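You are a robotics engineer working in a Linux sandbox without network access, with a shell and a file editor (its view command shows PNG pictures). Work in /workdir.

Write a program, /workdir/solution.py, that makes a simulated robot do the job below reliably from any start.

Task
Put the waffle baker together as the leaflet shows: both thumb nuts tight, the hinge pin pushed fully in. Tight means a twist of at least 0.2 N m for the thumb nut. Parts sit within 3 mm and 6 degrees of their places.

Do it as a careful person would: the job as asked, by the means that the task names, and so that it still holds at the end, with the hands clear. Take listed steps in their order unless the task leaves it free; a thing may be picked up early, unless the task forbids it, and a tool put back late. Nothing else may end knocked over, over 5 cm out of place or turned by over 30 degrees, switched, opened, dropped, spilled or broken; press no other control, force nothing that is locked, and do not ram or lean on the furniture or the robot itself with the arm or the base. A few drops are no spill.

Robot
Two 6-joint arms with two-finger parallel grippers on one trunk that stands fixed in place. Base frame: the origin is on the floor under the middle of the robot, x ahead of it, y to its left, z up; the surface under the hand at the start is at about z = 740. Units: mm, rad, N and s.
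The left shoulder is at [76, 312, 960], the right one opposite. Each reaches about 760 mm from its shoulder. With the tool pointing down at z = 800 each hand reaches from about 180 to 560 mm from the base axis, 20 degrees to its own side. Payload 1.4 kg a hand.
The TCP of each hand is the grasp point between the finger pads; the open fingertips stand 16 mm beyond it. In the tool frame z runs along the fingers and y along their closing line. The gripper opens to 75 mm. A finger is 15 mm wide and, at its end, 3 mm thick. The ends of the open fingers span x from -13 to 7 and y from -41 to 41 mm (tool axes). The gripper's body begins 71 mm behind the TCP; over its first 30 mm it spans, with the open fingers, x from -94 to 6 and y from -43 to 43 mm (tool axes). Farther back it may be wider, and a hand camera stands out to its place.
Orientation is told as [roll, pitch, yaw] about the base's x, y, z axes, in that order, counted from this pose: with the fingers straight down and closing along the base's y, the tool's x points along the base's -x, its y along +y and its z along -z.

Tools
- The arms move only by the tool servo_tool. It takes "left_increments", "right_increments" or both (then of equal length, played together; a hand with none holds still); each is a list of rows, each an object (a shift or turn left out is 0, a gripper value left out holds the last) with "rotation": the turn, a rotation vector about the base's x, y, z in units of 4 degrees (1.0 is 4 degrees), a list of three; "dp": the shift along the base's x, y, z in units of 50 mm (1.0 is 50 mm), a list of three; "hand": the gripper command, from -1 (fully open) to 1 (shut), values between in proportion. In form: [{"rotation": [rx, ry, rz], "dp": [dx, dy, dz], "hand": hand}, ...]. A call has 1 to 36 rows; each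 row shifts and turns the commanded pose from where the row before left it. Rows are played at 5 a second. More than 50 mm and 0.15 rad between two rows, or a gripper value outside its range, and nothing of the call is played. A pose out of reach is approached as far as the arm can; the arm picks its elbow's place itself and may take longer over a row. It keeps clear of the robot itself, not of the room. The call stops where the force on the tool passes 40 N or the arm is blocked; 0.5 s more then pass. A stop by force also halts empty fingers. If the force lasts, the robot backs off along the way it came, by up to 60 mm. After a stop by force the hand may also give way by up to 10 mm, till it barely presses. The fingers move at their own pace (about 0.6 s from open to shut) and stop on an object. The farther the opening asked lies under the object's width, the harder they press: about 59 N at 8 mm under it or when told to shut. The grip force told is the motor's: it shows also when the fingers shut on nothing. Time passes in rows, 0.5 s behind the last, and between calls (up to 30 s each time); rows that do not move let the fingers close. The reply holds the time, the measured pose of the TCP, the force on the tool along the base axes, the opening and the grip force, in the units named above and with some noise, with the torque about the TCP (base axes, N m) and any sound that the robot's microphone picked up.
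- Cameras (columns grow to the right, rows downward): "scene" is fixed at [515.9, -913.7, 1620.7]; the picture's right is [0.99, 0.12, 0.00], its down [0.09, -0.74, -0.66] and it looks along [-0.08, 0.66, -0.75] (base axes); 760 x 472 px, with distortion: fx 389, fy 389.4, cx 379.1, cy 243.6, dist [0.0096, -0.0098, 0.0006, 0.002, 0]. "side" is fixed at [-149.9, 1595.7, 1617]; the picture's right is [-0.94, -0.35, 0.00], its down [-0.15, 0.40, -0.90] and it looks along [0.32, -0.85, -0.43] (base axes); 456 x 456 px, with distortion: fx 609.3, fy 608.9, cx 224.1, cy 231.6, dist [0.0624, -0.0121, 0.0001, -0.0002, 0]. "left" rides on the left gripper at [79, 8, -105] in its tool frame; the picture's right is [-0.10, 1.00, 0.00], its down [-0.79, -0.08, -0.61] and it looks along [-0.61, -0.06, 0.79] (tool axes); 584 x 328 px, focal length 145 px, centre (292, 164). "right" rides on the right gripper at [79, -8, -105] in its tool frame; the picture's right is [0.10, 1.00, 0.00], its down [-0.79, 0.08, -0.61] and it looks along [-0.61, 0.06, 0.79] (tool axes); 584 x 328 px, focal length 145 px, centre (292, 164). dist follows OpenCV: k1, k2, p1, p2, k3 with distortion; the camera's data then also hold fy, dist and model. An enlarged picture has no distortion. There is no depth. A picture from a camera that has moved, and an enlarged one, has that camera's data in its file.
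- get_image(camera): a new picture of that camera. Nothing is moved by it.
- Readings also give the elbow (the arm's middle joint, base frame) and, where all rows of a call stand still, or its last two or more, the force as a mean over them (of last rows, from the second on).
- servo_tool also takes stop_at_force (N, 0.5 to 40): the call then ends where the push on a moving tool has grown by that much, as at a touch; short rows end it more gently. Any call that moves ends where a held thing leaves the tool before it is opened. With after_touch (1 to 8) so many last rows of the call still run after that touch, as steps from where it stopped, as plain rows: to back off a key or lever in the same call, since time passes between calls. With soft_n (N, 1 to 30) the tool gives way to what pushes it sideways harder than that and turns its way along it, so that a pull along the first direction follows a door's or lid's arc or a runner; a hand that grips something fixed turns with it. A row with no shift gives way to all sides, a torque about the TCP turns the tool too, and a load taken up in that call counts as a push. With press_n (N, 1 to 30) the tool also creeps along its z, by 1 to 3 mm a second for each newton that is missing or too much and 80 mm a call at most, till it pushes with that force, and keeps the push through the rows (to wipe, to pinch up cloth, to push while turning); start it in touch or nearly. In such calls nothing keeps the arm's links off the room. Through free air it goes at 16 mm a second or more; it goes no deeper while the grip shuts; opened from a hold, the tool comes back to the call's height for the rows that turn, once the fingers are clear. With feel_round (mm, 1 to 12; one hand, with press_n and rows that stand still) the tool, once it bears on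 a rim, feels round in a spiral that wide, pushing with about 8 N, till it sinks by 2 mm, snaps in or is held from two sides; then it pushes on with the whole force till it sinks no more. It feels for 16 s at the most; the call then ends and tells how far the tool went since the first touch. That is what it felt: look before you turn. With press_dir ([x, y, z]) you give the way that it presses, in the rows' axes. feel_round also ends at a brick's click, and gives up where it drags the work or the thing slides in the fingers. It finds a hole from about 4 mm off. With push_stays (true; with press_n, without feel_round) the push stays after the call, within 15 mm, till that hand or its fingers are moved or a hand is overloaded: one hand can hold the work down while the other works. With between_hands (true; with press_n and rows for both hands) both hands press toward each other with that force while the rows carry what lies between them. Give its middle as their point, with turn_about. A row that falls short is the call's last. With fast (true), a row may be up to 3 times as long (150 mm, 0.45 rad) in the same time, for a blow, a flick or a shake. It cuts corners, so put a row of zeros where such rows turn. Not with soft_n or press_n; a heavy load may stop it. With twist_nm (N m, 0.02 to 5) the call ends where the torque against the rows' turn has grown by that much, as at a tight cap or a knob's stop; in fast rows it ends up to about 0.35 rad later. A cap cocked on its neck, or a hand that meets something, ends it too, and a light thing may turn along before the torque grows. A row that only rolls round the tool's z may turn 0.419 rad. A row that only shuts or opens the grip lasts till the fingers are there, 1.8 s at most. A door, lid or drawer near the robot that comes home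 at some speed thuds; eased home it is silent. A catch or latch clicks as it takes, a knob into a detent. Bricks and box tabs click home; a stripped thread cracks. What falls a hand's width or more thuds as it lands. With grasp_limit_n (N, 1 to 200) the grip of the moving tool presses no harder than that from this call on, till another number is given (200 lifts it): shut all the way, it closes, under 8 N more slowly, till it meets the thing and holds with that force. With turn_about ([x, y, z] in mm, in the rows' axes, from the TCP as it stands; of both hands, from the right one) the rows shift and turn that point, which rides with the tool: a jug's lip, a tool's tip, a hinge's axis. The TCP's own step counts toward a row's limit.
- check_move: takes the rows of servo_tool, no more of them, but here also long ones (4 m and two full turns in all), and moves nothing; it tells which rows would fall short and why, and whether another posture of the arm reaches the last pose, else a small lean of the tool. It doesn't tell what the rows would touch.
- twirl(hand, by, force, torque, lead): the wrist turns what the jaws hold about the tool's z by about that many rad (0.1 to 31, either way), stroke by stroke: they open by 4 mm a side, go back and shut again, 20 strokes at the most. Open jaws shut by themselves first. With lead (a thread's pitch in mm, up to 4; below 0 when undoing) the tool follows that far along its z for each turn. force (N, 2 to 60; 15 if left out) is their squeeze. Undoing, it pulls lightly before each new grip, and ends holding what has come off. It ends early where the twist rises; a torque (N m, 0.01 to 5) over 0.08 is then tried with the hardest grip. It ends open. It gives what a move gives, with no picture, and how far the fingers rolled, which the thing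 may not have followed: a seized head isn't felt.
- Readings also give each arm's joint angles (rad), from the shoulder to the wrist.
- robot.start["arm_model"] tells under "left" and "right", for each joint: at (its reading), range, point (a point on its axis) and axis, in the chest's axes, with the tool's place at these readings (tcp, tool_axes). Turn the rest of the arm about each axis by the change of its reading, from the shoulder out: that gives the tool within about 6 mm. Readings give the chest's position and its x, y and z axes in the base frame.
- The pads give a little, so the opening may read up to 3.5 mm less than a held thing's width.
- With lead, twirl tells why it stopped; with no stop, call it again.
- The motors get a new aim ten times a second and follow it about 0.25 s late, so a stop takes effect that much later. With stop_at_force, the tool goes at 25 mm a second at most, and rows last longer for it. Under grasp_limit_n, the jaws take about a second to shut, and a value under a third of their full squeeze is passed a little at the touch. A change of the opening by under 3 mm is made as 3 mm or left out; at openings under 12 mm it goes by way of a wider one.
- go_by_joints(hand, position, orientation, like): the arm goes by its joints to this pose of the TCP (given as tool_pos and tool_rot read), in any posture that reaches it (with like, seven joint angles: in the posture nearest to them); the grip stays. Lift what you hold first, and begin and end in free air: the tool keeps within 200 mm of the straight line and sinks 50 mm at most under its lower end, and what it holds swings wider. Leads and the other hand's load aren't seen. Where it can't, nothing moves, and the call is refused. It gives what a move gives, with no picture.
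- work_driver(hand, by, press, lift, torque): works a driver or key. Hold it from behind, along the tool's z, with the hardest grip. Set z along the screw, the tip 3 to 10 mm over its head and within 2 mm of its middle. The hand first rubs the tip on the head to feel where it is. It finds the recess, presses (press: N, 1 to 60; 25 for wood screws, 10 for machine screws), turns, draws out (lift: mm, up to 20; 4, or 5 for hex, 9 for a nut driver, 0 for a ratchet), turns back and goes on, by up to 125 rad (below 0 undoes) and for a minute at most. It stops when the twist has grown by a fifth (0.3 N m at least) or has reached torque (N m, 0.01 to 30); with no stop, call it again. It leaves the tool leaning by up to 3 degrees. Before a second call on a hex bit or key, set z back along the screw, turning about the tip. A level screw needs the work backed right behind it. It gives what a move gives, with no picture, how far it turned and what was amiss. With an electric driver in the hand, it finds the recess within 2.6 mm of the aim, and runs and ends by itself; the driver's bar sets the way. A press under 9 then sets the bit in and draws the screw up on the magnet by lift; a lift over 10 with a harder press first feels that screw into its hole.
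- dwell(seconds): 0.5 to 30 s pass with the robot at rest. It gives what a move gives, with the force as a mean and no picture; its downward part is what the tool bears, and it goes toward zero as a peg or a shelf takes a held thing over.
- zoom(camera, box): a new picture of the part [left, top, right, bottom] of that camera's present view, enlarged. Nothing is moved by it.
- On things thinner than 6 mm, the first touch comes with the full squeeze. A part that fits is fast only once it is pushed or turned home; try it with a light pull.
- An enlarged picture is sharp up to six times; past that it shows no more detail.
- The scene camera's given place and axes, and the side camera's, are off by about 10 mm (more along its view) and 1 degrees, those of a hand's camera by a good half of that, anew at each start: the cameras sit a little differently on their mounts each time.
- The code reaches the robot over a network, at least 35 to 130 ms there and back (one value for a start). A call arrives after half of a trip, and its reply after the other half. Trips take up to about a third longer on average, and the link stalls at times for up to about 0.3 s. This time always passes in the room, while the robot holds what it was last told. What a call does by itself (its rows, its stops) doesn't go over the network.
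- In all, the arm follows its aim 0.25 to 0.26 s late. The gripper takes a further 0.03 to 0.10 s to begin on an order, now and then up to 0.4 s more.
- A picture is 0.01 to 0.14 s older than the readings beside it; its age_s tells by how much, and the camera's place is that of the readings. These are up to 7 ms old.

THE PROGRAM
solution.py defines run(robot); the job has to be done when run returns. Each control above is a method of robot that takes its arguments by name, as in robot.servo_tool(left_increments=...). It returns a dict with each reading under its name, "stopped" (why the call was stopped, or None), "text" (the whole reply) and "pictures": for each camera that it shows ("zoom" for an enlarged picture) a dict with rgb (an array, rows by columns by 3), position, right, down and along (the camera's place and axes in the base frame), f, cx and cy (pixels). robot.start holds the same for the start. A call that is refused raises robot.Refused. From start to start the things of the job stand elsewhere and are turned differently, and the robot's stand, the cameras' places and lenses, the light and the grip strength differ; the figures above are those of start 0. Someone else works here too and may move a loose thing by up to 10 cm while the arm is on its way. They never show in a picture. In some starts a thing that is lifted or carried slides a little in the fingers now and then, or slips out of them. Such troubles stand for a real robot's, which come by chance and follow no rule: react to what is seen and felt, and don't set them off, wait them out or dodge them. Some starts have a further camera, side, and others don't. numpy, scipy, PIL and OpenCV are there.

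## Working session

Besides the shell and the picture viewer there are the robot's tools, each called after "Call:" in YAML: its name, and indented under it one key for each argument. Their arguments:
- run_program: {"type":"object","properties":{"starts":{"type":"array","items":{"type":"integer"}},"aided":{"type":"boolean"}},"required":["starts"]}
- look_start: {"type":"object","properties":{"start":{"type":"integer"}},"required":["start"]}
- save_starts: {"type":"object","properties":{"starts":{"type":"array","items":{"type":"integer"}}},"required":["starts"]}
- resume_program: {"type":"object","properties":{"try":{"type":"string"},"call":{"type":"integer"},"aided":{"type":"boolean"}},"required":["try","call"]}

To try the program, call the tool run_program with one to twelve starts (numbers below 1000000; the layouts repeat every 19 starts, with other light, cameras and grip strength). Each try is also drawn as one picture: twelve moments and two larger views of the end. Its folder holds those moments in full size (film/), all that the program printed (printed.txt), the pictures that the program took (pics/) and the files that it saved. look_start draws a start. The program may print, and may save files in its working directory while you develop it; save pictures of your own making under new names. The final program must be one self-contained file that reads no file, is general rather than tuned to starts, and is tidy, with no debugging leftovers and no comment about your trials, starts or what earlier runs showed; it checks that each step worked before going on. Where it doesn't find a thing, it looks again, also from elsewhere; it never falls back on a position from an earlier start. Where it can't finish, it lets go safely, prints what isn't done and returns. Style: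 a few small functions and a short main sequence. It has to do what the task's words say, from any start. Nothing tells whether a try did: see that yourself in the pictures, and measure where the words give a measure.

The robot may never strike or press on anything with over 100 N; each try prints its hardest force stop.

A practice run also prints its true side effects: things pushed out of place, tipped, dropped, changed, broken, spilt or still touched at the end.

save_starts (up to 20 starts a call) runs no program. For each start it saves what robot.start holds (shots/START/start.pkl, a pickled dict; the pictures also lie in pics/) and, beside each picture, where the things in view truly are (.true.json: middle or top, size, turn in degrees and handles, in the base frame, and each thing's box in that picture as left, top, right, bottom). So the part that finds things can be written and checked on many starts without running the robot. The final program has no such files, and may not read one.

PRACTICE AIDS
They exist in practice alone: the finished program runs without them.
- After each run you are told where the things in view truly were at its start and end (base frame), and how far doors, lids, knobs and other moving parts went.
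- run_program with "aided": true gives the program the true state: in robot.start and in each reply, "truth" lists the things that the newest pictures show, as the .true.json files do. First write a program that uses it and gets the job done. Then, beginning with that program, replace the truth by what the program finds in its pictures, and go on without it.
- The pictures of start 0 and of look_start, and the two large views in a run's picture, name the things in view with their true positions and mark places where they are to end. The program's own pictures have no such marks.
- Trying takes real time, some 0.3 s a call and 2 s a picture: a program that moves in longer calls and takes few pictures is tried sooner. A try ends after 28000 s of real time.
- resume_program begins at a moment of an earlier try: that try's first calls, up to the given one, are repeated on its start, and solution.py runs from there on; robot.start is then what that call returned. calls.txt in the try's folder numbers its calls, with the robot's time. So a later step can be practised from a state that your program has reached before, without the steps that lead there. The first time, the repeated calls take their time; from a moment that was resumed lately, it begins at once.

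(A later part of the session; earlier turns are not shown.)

```bash
cd /workdir && wc -l src/*.py && cat build.sh
```

```text
   74 src/00_geometry.py
   47 src/10_kinematics.py
  181 src/20_shapes.py
  143 src/30_vision.py
   71 src/40_belief.py
  120 src/50_arm.py
  100 src/60_looking.py
  123 src/70_planning.py
   44 src/75_finding.py
  903 total
#!/bin/sh
# ./build.sh            -> final program;  ./build.sh dev/tN.py -> with debug hooks and a test main
cd /workdir
if [ -z "$1" ]; then cat src/*.py > solution.py; else cat src/*.py dev/debug.py "$@" > solution.py; fi
python3 -m py_compile solution.py && wc -l solution.py
```

```bash
cd /workdir && cat src/00_geometry.py src/10_kinematics.py src/20_shapes.py
```

```text
"""Assembles the waffle baker: drip ring, grid, two thumb nuts, lid, hinge pin.

Edge models of the parts are fitted to enlarged pictures from the hand cameras. One Kalman filter holds the
poses of the parts and the errors of the arms, so every look also calibrates the arm that took it.
Poses are 4 x 4 matrices; lengths are in mm, and angles in rad unless they are called degrees.
"""
import itertools

import cv2
import numpy as np
from scipy.spatial.transform import Rotation

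inv, norm = np.linalg.inv, np.linalg.norm
X, Y, Z = np.eye(3)
DEG = np.pi / 180
TABLE = 740.0


class Trouble(Exception):
    """A step has not worked."""


# ---------------------------------------------------------------- poses

def unit(v):
    return v / np.maximum(norm(v, axis=-1, keepdims=True), 1e-9)


def pose(rot=np.eye(3), at=(0, 0, 0)):
    T = np.eye(4)
    T[:3, :3], T[:3, 3] = rot, at
    return T


def shift(x=0.0, y=0.0, z=0.0):
    return pose(at=(x, y, z))


def turn(axis, angle, about=(0, 0, 0)):
    rot = cv2.Rodrigues(np.asarray(axis, float) * angle)[0]
    return pose(rot, about - rot @ about)


def apply(T, points):
    return np.asarray(points, float) @ T[:3, :3].T + T[:3, 3]


def exp(twist):
    return pose(cv2.Rodrigues(np.asarray(twist[3:], float))[0], twist[:3])


def log(T):
    return np.r_[T[:3, 3], Rotation.from_matrix(T[:3, :3]).as_rotvec()]


def gap(start, end):
    """The shift and the turn, in the room's axes, that lead from one pose to another."""
    return np.r_[end[:3, 3] - start[:3, 3], Rotation.from_matrix(end[:3, :3] @ start[:3, :3].T).as_rotvec()]


def moved(T, step):
    return pose(exp(step)[:3, :3] @ T[:3, :3], T[:3, 3] + step[:3])


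def heading(T):
    return np.arctan2(T[1, 0], T[0, 0])


def tilt(T):
    return np.arccos(np.clip(T[2, 2], -1, 1))


DOWN = turn(Y, np.pi)


# ---------------------------------------------------------------- kinematics
# A posture is: swing, shoulder, elbow, wrist pitch, wrist side, roll. All zero is arm straight up, tool down from it.

UPPER, FORE, WRIST = 264.0, np.hypot(245, 60), 74.0
FORE_BEND = np.arctan2(245, 60)
TCP_OFFSET = np.array([44.0, 0, 166.3])
JOINT_LOW = np.array([-2.5, -1.53, 0.3, -1.53, -1.53, -2.05])
JOINT_HIGH = np.array([2.5, 2.05, 2.7, 1.53, 1.53, 2.05])
JOINT_AXES = np.array([Z, Y, Y, Y, X, Z])


def joint_frames(root, posture):
    """The frames of the six joints and, last, of the TCP."""
    swing, shoulder, elbow, pitch, side, roll = posture
    frames = [pose(at=root) @ turn(Z, swing)]
    frames.append(frames[-1] @ shift(20) @ turn(Y, shoulder))
    frames.append(frames[-1] @ shift(z=UPPER) @ turn(Y, elbow))
    frames.append(frames[-1] @ shift(z=FORE) @ turn(Y, pitch - np.pi / 2 - FORE_BEND))
    frames.append(frames[-1] @ shift(z=-WRIST) @ turn(X, side))
    frames.append(frames[-1] @ turn(Z, roll))
    return frames + [frames[-1] @ DOWN @ shift(*TCP_OFFSET)]


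def postures(root, poses):
    """The posture for each pose of the TCP; the elbow's bend is below zero where it is out of reach."""
    rot = poses[..., :3, :3]
    centre = poses[..., :3, 3] - rot @ TCP_OFFSET - root
    swing = np.arctan2(centre[..., 1], centre[..., 0])
    out = np.stack([np.cos(swing), np.sin(swing), 0 * swing], -1)
    across = np.cross(Z, out)
    along, (x_across, y_across, z_across) = rot[..., 2], np.einsum('...i,...ij->j...', across, rot)
    lean = np.arctan2((along * out).sum(-1), -along[..., 2])
    r = (centre * out).sum(-1) - 20 - WRIST * np.sin(lean)
    z = centre[..., 2] + WRIST * np.cos(lean)
    cosine = (r * r + z * z - UPPER ** 2 - FORE ** 2) / (2 * UPPER * FORE)
    elbow = np.arccos(np.clip(cosine, -1, 1)) - np.maximum(cosine - 1, 0)
    shoulder = np.arctan2(r, z) - np.arctan2(FORE * np.sin(elbow), UPPER + FORE * np.cos(elbow))
    pitch = np.pi / 2 + FORE_BEND - lean - shoulder - elbow
    side = np.arcsin(np.clip(z_across, -1, 1))
    return np.stack([swing, shoulder, elbow, pitch, side, np.arctan2(-x_across, y_across)], -1)


def joint_room(posture):
    """How far a posture is from the nearest joint limit."""
    return np.minimum(posture - JOINT_LOW, JOINT_HIGH - posture).min(-1)



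# ---------------------------------------------------------------- shapes

class Shape:
    """Edge points to look for, and solids that hide things and stand in the way.

    Its tint, a mix of red, green and blue, is stronger at the tinted points than at the plain ones.
    """

    def __init__(self, tint=None, tinted=None, plain=None):
        self.edges, self.boxes, self.rods = np.zeros((0, 10)), [], []
        self.tint, self.tinted, self.plain = tint, tinted, plain

    def edge(self, points, along, radius=0, outward=(0, 0, 0)):
        """With a radius, the points lie on the axis of a round bar, or of a rounded corner that faces outward."""
        along, outward = (unit(np.broadcast_to(v, points.shape)) for v in (along, outward))
        for side in (radius, -radius) if radius else (0,):
            self.edges = np.r_[self.edges, np.c_[points, along, outward, np.full(len(points), side)]]

    def line(self, start, end, count, *rounding):
        way = np.subtract(end, start)
        self.edge(start + np.outer(0.05 + 0.9 * (np.arange(count) + 0.5) / max(count, 1), way), way, *rounding)

    def circle(self, centre, radius, count, axis=2):
        angle = 2 * np.pi * (np.arange(count)[:, None] + 0.5) / max(count, 1)
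        u, v = np.eye(3)[axis - 2], np.eye(3)[axis - 1]
        self.edge(centre + radius * (np.cos(angle) * u + np.sin(angle) * v), np.cos(angle) * v - np.sin(angle) * u)

    def box(self, low, high, counts=(0, 0, 0), radius=0):
        self.boxes.append((np.add(low, 0.3 * radius), np.add(high, -0.3 * radius)))
        self.wires(np.add(low, radius), np.add(high, -radius), counts, radius)

    def wires(self, low, high, counts, radius=0):
        for corner in sorted(set(itertools.product(*zip(low, high)))):
            for axis in np.flatnonzero(np.equal(corner, low)):
                along = np.arange(3) == axis
                self.line(corner, np.where(along, high, corner), counts[axis],
                          radius, np.where(np.equal(corner, low), -1, 1) * ~along)

    def rod(self, start, length, radius, counts=(0, 0, 0), axis=2, bore=0):
        """A cylinder or tube; counts are the edge points along it, round its start and round its end."""
        end = start + length * np.eye(3)[axis]
        self.rods.append((np.array(start, float), length, radius, axis, bore))
        self.line(start, end, counts[0], radius)
        for centre, count in ((start, counts[1]), (end, counts[2])):
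            self.circle(centre, radius, count, axis)
            self.circle(centre, bore, count if bore else 0, axis)

    def outline(self, eye):
        points, along, outward, radius = np.split(self.edges, (3, 6, 9), 1)
        aside = np.sign(radius) * unit(np.cross(along, points - eye))
        real = (aside * outward).sum(1) >= 0.7 * norm(outward, axis=1) * norm(aside, axis=1)
        return (points + abs(radius) * aside)[real], along[real]

    def hides(self, points, eye, skin=0.35):
        """Which points lie behind one of the solids."""
        rays = eye - points + 1e-6
        hidden = np.zeros(len(points), bool)
        for low, high in self.boxes:
            a, b = (low + skin - points) / rays, (high - skin - points) / rays
            hidden |= np.maximum(np.minimum(a, b).max(1), 0) < np.minimum(np.maximum(a, b).min(1), 1)
        for start, length, radius, axis, bore in self.rods:
            a, b = (start[axis] + [[skin], [length - skin]] - points[:, axis]) / rays[:, axis]
            origin, ray = np.delete(points - start, axis, 1), np.delete(rays, axis, 1)
            square = (ray * ray).sum(1)
            nearest = -(origin * ray).sum(1) / square
            miss = (origin * origin).sum(1) / square - nearest ** 2
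            outer, inner = (np.sqrt(np.maximum(r * r / square - miss, 0)) for r in (radius - skin, bore and bore + skin))
            enter = np.maximum(np.maximum(np.minimum(a, b), 0), nearest - outer)
            leave = np.minimum(np.minimum(np.maximum(a, b), 1), nearest + outer)
            hidden |= (enter < leave) & ((enter < nearest - inner) | (leave > nearest + inner))
        return hidden

    def distance(self, points):
        """How far each point is from the nearest solid."""
        beyond = [np.maximum(low - points, points - high) for low, high in self.boxes]
        for start, length, radius, axis, bore in self.rods:
            out, up = norm(np.delete(points - start, axis, -1), axis=-1), points[..., axis] - start[axis]
            beyond.append(np.stack([np.maximum(out - radius, bore - out if bore else -radius),
                                    np.maximum(-up, up - length)], -1))
        return np.min([norm(np.maximum(d, 0), axis=-1) + np.minimum(d.max(-1), 0) for d in beyond], 0)


# The baker's frame: origin on the table under the heater, x toward the hinge, y toward the post with the blind hole.
STUDS = np.array([[0, 100.0, 74], [0, -100, 74]])
HINGE = np.array([97.2, -26.9, 78.3])
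PIN_TIP = np.array([67.0, 0, 0])
DARK, RED, GOLD = np.array([[-1, 0, 0], [1, -1, 0], [0, 1, -1]], np.float32)


def hoop(radius, z, count=12):
    angle = np.arange(count) * 2 * np.pi / count
    return np.c_[radius * np.cos(angle), radius * np.sin(angle), np.full(count, z)]


def base_shape():
    shape = Shape(RED, hoop(85, 22), hoop(35, 50))
    shape.box((-150, -118, 4), (118, 118, 22), (30, 30, 0), 5.5)
    shape.rod((0, 0, 22), 24, 50, (4, 30, 50))
    shape.rod((0, 0, 46), 4, 46, (0, 0, 50))
    for y in STUDS[:, 1]:
        shape.rod((0, y, 22), 28, 8, (6, 0, 16))
        shape.rod((0, y, 50), 24, 2.9, (8, 0, 0))
        shape.circle((0, y, 74), 2.3, 6)
    shape.box((89.5, -26.9, 22), (110.1, -17.2, 89), (5, 3, 10))
    shape.box((89.5, 17.2, 22), (110.1, 33.6, 89), (5, 4, 10))
    for y in (-26.9, -17.2, 17.2):
        shape.circle((HINGE[0], y, HINGE[2]), 4.7, 10, axis=1)
    return shape


def ring_shape():
    shape = Shape()
    shape.rod((0, 0, 0), 20, 87, (3, 0, 70), bore=84)
    shape.rod((0, 0, 0), 3, 85, bore=51.1)
    shape.rod((0, 0, 0), 11, 54.1, (0, 0, 50), bore=51.1)
    for radius, z in ((87, 0), (84, 3), (51.1, 0)):
        shape.circle((0, 0, z), radius, 50)
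    return shape


def grid_shape():
    shape = Shape(DARK, hoop(55, 12, 20), hoop(100, 0))
    shape.rod((0, 0, 0), 18, 70, (3, 0, 70), bore=66)
    shape.rod((0, 0, 0), 8, 70, (0, 50, 0))
    for low, high, hole in ((69, 113, 100), (-113, -69, -100)):
        shape.box((-12.9, low, 0), (12.9, high, 9.7), (8, 10, 2))
        shape.circle((0, hole, 9.7), 3.9, 16)
    shape.wires((-1.7, -65, 14.5), (1.7, 65, 14.5), (0, 16, 0))
    shape.wires((-65, -1.7, 14.5), (65, 1.7, 14.5), (16, 0, 0))
    for x, y in itertools.product((-57, -42, -27, -12, 12, 27, 42, 57), repeat=2):
        if np.hypot(x, y) < 59:
            shape.wires((x - 3.7, y - 3.7, 14), (x + 3.7, y + 3.7, 14), (1, 1, 0))
    return shape


def lid_shape():
    shape = Shape(DARK, hoop(5, 56, 6), hoop(55, 28))
    shape.rod((0, 0, 0), 21, 75, (3, 70, 70))
    shape.rod((0, 0, 21), 7, 60)
    shape.rod((0, 0, 28), 7, 40)
    shape.box((71, -15.9, 5.5), (107.3, 15.9, 24.6), (12, 10, 4))
    for y in (-15.9, 15.9):
        shape.circle((97, y, 15), 4.7, 10, axis=1)
    shape.box((-40.3, -9.3, 47), (49.2, 9.3, 61), (24, 6, 3), 2)
    return shape


def nut_shape():
    shape = Shape(GOLD, hoop(10, 11), hoop(25, 11))
    shape.rod((0, 0, 6.3), 12.7, 12.9, (5, 24, 24))
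    shape.rod((0, 0, 0), 6.3, 7.9, (2, 12, 0))
    shape.circle((0, 0, 19), 3.1, 10)
    return shape


def pin_shape():
    """The origin is in the middle of the head, and x runs toward the tip."""
    shape = Shape(DARK, hoop(5, 0, 6), hoop(21, 0))
    shape.rod((-10.8, 0, 0), 21.8, 8.55, (10, 20, 20), axis=0)
    shape.rod((11, 0, 0), 51, 3.5, (14, 0, 0), axis=0)
    shape.circle(PIN_TIP, 1.8, 6, axis=0)
    return shape


# The corners of a finger in the tool's frame, y counted from its pad: first along its outline as the camera sees it.
FINGER = np.array([[3, 23.9, -46], [5, 7.2, -10], [7, 1.1, 16], [7, 0, 16], [-8.5, -0.3, 14.2], [-63, 3, -46],
                   [8, 4.5, -62], [3, 28, -58], [-94, 4, -56], [-94, 28, -62]])


def fingers(width):
    return [(FINGER + [0, width / 2, 0]) * [1, side, 1] for side in (1, -1)]


def finger_shape(width):
    shape = Shape()
    for corners in fingers(width):
        for start, count in ((0, 12), (1, 12), (2, 2), (3, 3), (4, 12)):
            shape.line(corners[start], corners[start + 1], count)
    return shape
```

```bash
cd /workdir && cat src/30_vision.py src/40_belief.py src/50_arm.py
```

```text
# ---------------------------------------------------------------- fitting a shape to a picture

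RANDOM = np.random.default_rng(0)


def sample(image, pixels):
    return cv2.remap(image, pixels.astype(np.float32), None, cv2.INTER_LINEAR, borderMode=cv2.BORDER_REPLICATE)


class View:
    """A picture from a hand camera, prepared for finding edges. Poses here are in the camera's frame."""

    def __init__(self, picture, tool, width):
        self.rgb, self.focal = picture['rgb'], picture['f']
        self.centre = np.array([picture['cx'], picture['cy']]) - 0.5
        self.light = cv2.GaussianBlur(np.log(self.rgb + np.float32(20)), (0, 0), 0.8)
        self.free = self.beside_hand(tool, width)
        du, dv = (cv2.Sobel(self.light, -1, *order, scale=1 / 8) for order in ((1, 0), (0, 1)))
        strength = (du * du + dv * dv).mean(2)
        self.grain = max(np.sqrt(np.median(strength)), 0.004)
        nearby = cv2.dilate(strength, np.ones((5, 5), np.uint8))
        self.directions = {0: np.dstack([(du * du - dv * dv).mean(2), (2 * du * dv).mean(2)])
                           * (self.free / (nearby + (4 * self.grain) ** 2))[..., None]}

    def pixels(self, points):
        return points[..., :2] * (self.focal / np.maximum(points[..., 2:], 1)) + self.centre

    def beside_hand(self, tool, width):
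        """One where the picture shows the room, zero at its border and where it shows the hand."""
        free = np.zeros(self.rgb.shape[:2], np.float32)
        free[3:-3, 3:-3] = 1
        if tool is not None:
            body = list(itertools.product((8, -40), (-66, 66), (-54, -125)))
            for corners in fingers(width) + [body]:
                hull = cv2.convexHull(self.pixels(apply(tool, corners)).astype(np.int32))
                cv2.fillConvexPoly(free, hull, 0)
                cv2.polylines(free, [hull], True, 0, int(self.focal / 70) + 2)
        return free

    def shows(self, shape, place):
        """The share of the shape that lies in the picture and beside the hand."""
        seen = apply(place, shape.edges[:, :3])
        return np.mean(sample(self.free, self.pixels(seen)[None])[0] * (seen[:, 2] > 20))

    def edges(self, shape, place, others=()):
        """The shape's edge points that can be seen, and their normals in the picture."""
        eye = inv(place)[:3, 3]
        points, along = shape.outline(eye)
        seen = apply(place, points)
        pixels = self.pixels(seen)
        shown = (sample(self.free, pixels[None])[0] > 0.9) & (seen[:, 2] > 20)
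        for solid, where in [(shape, place), *others]:
            if shown.any():
                shown[shown] = ~solid.hides(apply(inv(where), seen[shown]), inv(where)[:3, 3])
        tangents = unit(self.pixels(apply(place, points + 0.1 * along)) - pixels)
        return points[shown], tangents[shown] @ [[0, 1], [-1, 0]]

    def agreement(self, place, points, normals, twists, blur):
        """For each small change of the pose, how well the picture's edges run like the shape's: up to about 1."""
        if blur not in self.directions:
            self.directions[blur] = cv2.GaussianBlur(self.directions[0], (0, 0), blur) * np.hypot(1, blur)
        motions = np.concatenate([np.broadcast_to(np.eye(3)[:, None], (3, len(points), 3)),
                                  np.cross(np.eye(3)[:, None], points)]) @ place[:3, :3].T
        seen = (twists.astype(np.float32) @ motions.reshape(6, -1).astype(np.float32)).reshape(len(twists), -1, 3)
        found = sample(self.directions[blur], self.pixels(seen + apply(place, points).astype(np.float32)))
        doubled = np.c_[normals[:, 0] ** 2 - normals[:, 1] ** 2, 2 * normals.prod(1)]
        return np.minimum(np.einsum('npk,pk->np', found, doubled), 1).mean(1)

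    def contrast(self, shape, place, shifts):
        """For each shift of the shape, how clearly its tint stands out: up to 0.5."""
        if shape.tint is None:
            return np.full(len(shifts), 0.5)
        tinted, plain = (sample(self.light, self.pixels(apply(place, points + shifts[:, None]))) @ shape.tint
                         for points in (shape.tinted, shape.plain))
        return np.clip(tinted.mean(1) - np.sort(plain)[:, -3], 0, 0.5)

    def leverage(self, place, points, normals):
        """How many pixels each edge point moves along its normal for a change of the pose."""
        seen = apply(place, points)
        push = np.c_[normals, -(normals * seen[:, :2]).sum(1) / seen[:, 2]] * self.focal / seen[:, 2:] @ place[:3, :3]
        return np.c_[push, np.cross(points, push)]

    def offsets(self, pixels, normals, reach):
        """How far along each normal the picture's edge lies, and whether there is one."""
        steps = np.arange(-reach - 1, reach + 1.1, 0.5)
        track = pixels[:, None] + steps[:, None] * normals[:, None]
        profile = sum(sample(self.light, track + side * normals[:, None, ::-1] * [1, -1]) for side in (-1.5, 0, 1.5)) / 3
        slope = np.sqrt(((profile[:, 2:] - profile[:, :-2]) ** 2).mean(2))
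        before, here, after = slope[:, :-2], slope[:, 1:-1], slope[:, 2:]
        peaks = (here > before) & (here >= after) & (here > 2 * self.grain)
        merit = peaks * np.sqrt(here) * np.exp(-1.4 * (steps[2:-2] / reach) ** 2)
        best = np.arange(len(pixels)), merit.argmax(1)
        between = 0.25 * (before - after)[best] / np.minimum((before - 2 * here + after)[best], -1e-9)
        return steps[2:-2][best[1]] + between, merit[best] > 0


def rough_fits(view, shape, guess, spread, others):
    """Searches the likely poses, coarse to fine, and gives the few best as changes of the guess."""
    points, normals = view.edges(shape, guess, others)
    if len(points) < 12:
        return []
    points, normals = (a[::len(points) // 200 + 1] for a in (points, normals))
    leverage, sure = view.leverage(guess, points, normals), inv(spread)
    stiffness = leverage.T @ leverage / len(points)
    doubt = np.sqrt(np.trace(stiffness @ spread))
    best, scatter = np.zeros((1, 6)), 1.5 * spread
    for blur in [b for b in (8, 5, 3, 2) if b < 0.6 * doubt] + [1.5, 1]:
        twists = best[RANDOM.integers(len(best), size=1500)]
        twists = np.r_[best, twists + RANDOM.normal(size=twists.shape) @ np.linalg.cholesky(scatter).T]
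        merit = view.agreement(guess, points, normals, twists, blur) - 0.004 * (twists @ sure * twists).sum(1)
        best, scatter = twists[np.argsort(-merit)[:60]], inv(sure + stiffness / (0.6 * blur) ** 2)
    distinct = []
    for twist in best:
        if all((twist - other) @ stiffness @ (twist - other) > 4 for other in distinct):
            distinct.append(twist)
    return distinct[:3]


def fine_fit(view, shape, guess, spread, others, twist):
    """Draws the edge points onto the nearest edges. Gives the quality of the fit, the pose and its covariance."""
    place, sure = guess @ exp(twist), inv(spread)
    for reach in (4, 3, 2.5, 2, 2):
        points, normals = view.edges(shape, place, others)
        if len(points) < 12:
            return 0.0, guess, spread
        offset, found = view.offsets(view.pixels(apply(place, points)), normals, reach)
        leverage, twist, step = view.leverage(place, points, normals), log(inv(guess) @ place), np.zeros(6)
        noise = np.hypot(0.4, 0.2 * view.focal / place[2, 3]) * np.sqrt(max(len(points) / 25, 1))
        for width in (reach, 0.6 * reach, 0.5 * reach, 0.5 * reach):
            weighted = leverage.T * found / (1 + ((offset - leverage @ step) / width) ** 2) ** 2 / noise ** 2
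            left = inv(sure + weighted @ leverage)
            step = left @ (weighted @ offset - sure @ twist)
        place = place @ exp(step)
    quality = view.agreement(place, points, normals, np.zeros((1, 6)), 0)[0]
    return quality * len(points) / (len(points) + 6) - 0.003 * twist @ sure @ twist, place, left


def fit(view, shape, guess, spread, others=()):
    fits = [fine_fit(view, shape, guess, spread, others, twist)
            for twist in rough_fits(view, shape, guess, spread, others)]
    return max(fits, key=lambda found: found[0], default=(0.0, guess, spread))


# ---------------------------------------------------------------- what is known

SEEN = 0.27  # the quality of a fit from which on it is believed


def doubt(mm, degrees):
    return np.r_[np.broadcast_to(mm, 3), np.broadcast_to(degrees, 3) * DEG]


class Belief:
    """A Kalman filter over the errors of the arms and the poses of the parts."""

    def __init__(self):
        self.mean, self.cov = np.zeros(0), np.zeros((0, 0))

    def add(self, sigma):
        self.mean, self.cov = np.pad(self.mean, (0, 6)), np.pad(self.cov, (0, 6))
        slots = slice(len(self.mean) - 6, len(self.mean))
        self.fade(slots, 0, sigma)
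        return slots

    def fade(self, slots, kept, sigma):
        self.mean[slots] *= kept
        self.cov[slots] *= kept
        self.cov[:, slots] *= kept
        self.cov[slots, slots] += np.diag(np.square(sigma))

    def slopes(self, predict):
        back, rows = inv(predict()), []
        for i in range(len(self.mean)):
            self.mean[i] += 1e-5
            change = back @ predict()
            self.mean[i] -= 1e-5
            rows.append(change[(0, 1, 2, 2, 0, 1), (3, 3, 3, 1, 2, 0)] / 1e-5)
        return np.transpose(rows)

    def spread(self, predict):
        slopes = self.slopes(predict)
        return slopes @ self.cov @ slopes.T

    def learn(self, predict, place, left):
        """Takes in that the predicted pose has turned out to be this place, with this covariance."""
        slopes, before = self.slopes(predict), self.mean.copy()
        spread = slopes @ self.cov @ slopes.T
        gain = self.cov @ slopes.T @ inv(spread)
        for _ in range(3):
            self.mean[:] = before + gain @ (log(inv(predict()) @ place) + slopes @ (self.mean - before))
        self.cov -= gain @ (spread - left) @ gain.T
        self.cov = (self.cov + self.cov.T) / 2


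class Part:
    def __init__(self, belief, name, shape):
        self.belief, self.name, self.shape = belief, name, shape
        self.slots = belief.add(np.ones(6))
        self.anchor = self.holder = None

    @property
    def pose(self):
        own = self.anchor @ exp(self.belief.mean[self.slots])
        return self.holder.tool @ own if self.holder else own

    def expect(self, place, sigma, holder=None):
        """Starts afresh from a guess; in a hand, the part goes with it from now on."""
        self.anchor, self.holder = inv(holder.tool) @ place if holder else place, holder
        self.belief.fade(self.slots, 0, sigma)

    def loosen(self, sigma):
        self.belief.fade(self.slots, 1, sigma)


# ---------------------------------------------------------------- an arm and its camera

JOINT_ERROR = np.array([1.5, 1.5, 1.5, 2.5, 2.5, 2.5]) * DEG
JOINT_DRIFT = np.array([0.15, 0.2, 0.2, 0.3, 0.3, 0.3]) * DEG


def camera_pose(picture):
    left, _, right = np.linalg.svd(np.c_[picture['right'], picture['down'], picture['along']])
    return pose(left @ right, picture['position'])


class Arm:
    """Moves are asked for in true poses; reading and aim are in the motors' terms, which are some degrees off."""

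    def __init__(self, robot, belief, side):
        self.robot, self.belief, self.side = robot, belief, side
        self.sign = 1 if side == 'left' else -1
        self.root = robot.start['chest position'] + np.array([60.0, 300 * self.sign, 0])
        self.offsets, self.drift, self.lens = (belief.add(s) for s in (JOINT_ERROR, JOINT_DRIFT, doubt(5, 0.6)))
        self.read(robot.start)
        self.aim, self.sag, self.looked_from = self.reading, np.zeros(6), self.posture
        self.mount = inv(self.reading) @ camera_pose(robot.start['pictures'][side])
        self.wide = robot.start['pictures'][side]

    def read(self, reply):
        angles, at = reply[self.side + '_tool_rot'], reply[self.side + '_tool_pos']
        self.reading = pose(Rotation.from_euler('xyz', angles).as_matrix(), at) @ DOWN
        self.posture = postures(self.root, self.reading)
        self.width, self.force = reply[self.side + '_width'], np.array(reply[self.side + '_wrist_force'])
        self.torque = np.array(reply[self.side + '_torque'])

    @property
    def errors(self):
        return self.belief.mean[self.offsets] + self.belief.mean[self.drift]

    @property
    def tool(self):
        return joint_frames(self.root, self.posture + self.errors)[-1]

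    @property
    def camera(self):
        return self.tool @ self.mount @ exp(self.belief.mean[self.lens])

    def snap(self, points, masked=True):
        """An enlarged picture that frames these points."""
        size = np.array(self.wide['rgb'].shape[1::-1], float)
        seen = apply(inv(self.camera), points)
        pixels = np.clip(seen[:, :2] / np.maximum(seen[:, 2:], 1) * self.wide['f'] + size / 2, 0, size)
        half = size / 2 * np.clip((np.ptp(pixels, axis=0) / size).max(), 1 / 6, 0.99)
        middle = np.clip((pixels.min(0) + pixels.max(0)) / 2, half + 0.01, size - half - 0.01)
        picture = self.robot.zoom(camera=self.side, box=np.r_[middle - half, middle + half].tolist())['pictures']['zoom']
        self.reading = camera_pose(picture) @ inv(self.mount)
        self.posture = postures(self.root, self.reading)
        self.unsettle(np.sqrt(norm(self.posture - self.looked_from)) / 2)
        self.looked_from = self.posture
        return View(picture, inv(self.camera) @ self.tool if masked else None, self.width)

    def unsettle(self, amount):
        """The changing part of the joints' error is forgotten as the posture or the load changes."""
        self.belief.fade(self.drift, np.exp(-amount), JOINT_DRIFT * np.sqrt(1 - np.exp(-2 * amount)))

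    def posture_for(self, tool):
        """What the joints read when the tool is truly there, or as near as they allow."""
        return np.clip(postures(self.root, tool) - self.errors, JOINT_LOW + 0.02, JOINT_HIGH - 0.02)

    def wanted(self, tool):
        return joint_frames(self.root, self.posture_for(tool))[-1]

    def sweep(self, start, end, fineness=1):
        """The poses of the tool on the way from one posture to another."""
        count = int(np.ceil(fineness * norm((end - start) * [16, 9, 9, 7, 7, 8])))
        return np.array([joint_frames(self.root, posture + self.errors)[-1] for posture in np.linspace(start, end, count + 1)])

    def play(self, path, width=None, **options):
        """One row for each pose. Like all moves, it tells whether it was cut short."""
        for first in range(0, len(path), 36):
            rows = []
            for tool in path[first:first + 36]:
                aim = moved(self.wanted(tool), self.sag)
                step, self.aim = gap(self.aim, aim), aim
                rows.append({'dp': (step[:3] / 50).tolist(), 'rotation': (step[3:] / (4 * DEG)).tolist()})
            if width is not None:
                rows[0]['hand'] = 1 - 2 * width / 75
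            if self.send(rows, **options):
                return True
        return False

    def send(self, rows, **options):
        self.reply = self.robot.servo_tool(**{self.side + '_increments': rows}, **options)
        self.read(self.reply)
        cut_short = bool(self.reply['stopped']) or 'short by' in self.reply['text']
        if cut_short:
            self.aim = self.reading
        return cut_short

    def grip(self, width, **options):
        self.send([{'hand': 1 - 2 * width / 75}, {}], **options)

    def glide(self, *targets, pace=12, **options):
        """Straight moves from the present aim, at this many mm a row."""
        last = joint_frames(self.root, postures(self.root, moved(self.aim, -self.sag)) + self.errors)[-1]
        path = []
        for start, end in zip((last, *targets), targets):
            way = gap(start, end)
            count = int(max(norm(way[:3]), 250 * norm(way[3:])) / pace) + 1
            path += [moved(start, way * (i + 1) / count) for i in range(count)]
        return self.play(path, **options)

    def settle(self, target, within=0.8):
        """Goes to a pose in free air, and makes up for what the soft joints leave."""
        for attempt in range(4):
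            left = gap(self.reading, self.wanted(target))
            if max(norm(left[:3]), 100 * norm(left[3:])) < within:
                break
            if attempt:
                self.sag = np.clip(self.sag + 0.8 * left, -doubt(15, 5), doubt(15, 5))
            if self.glide(target):
                raise Trouble(f'the {self.side} hand has met something')
```

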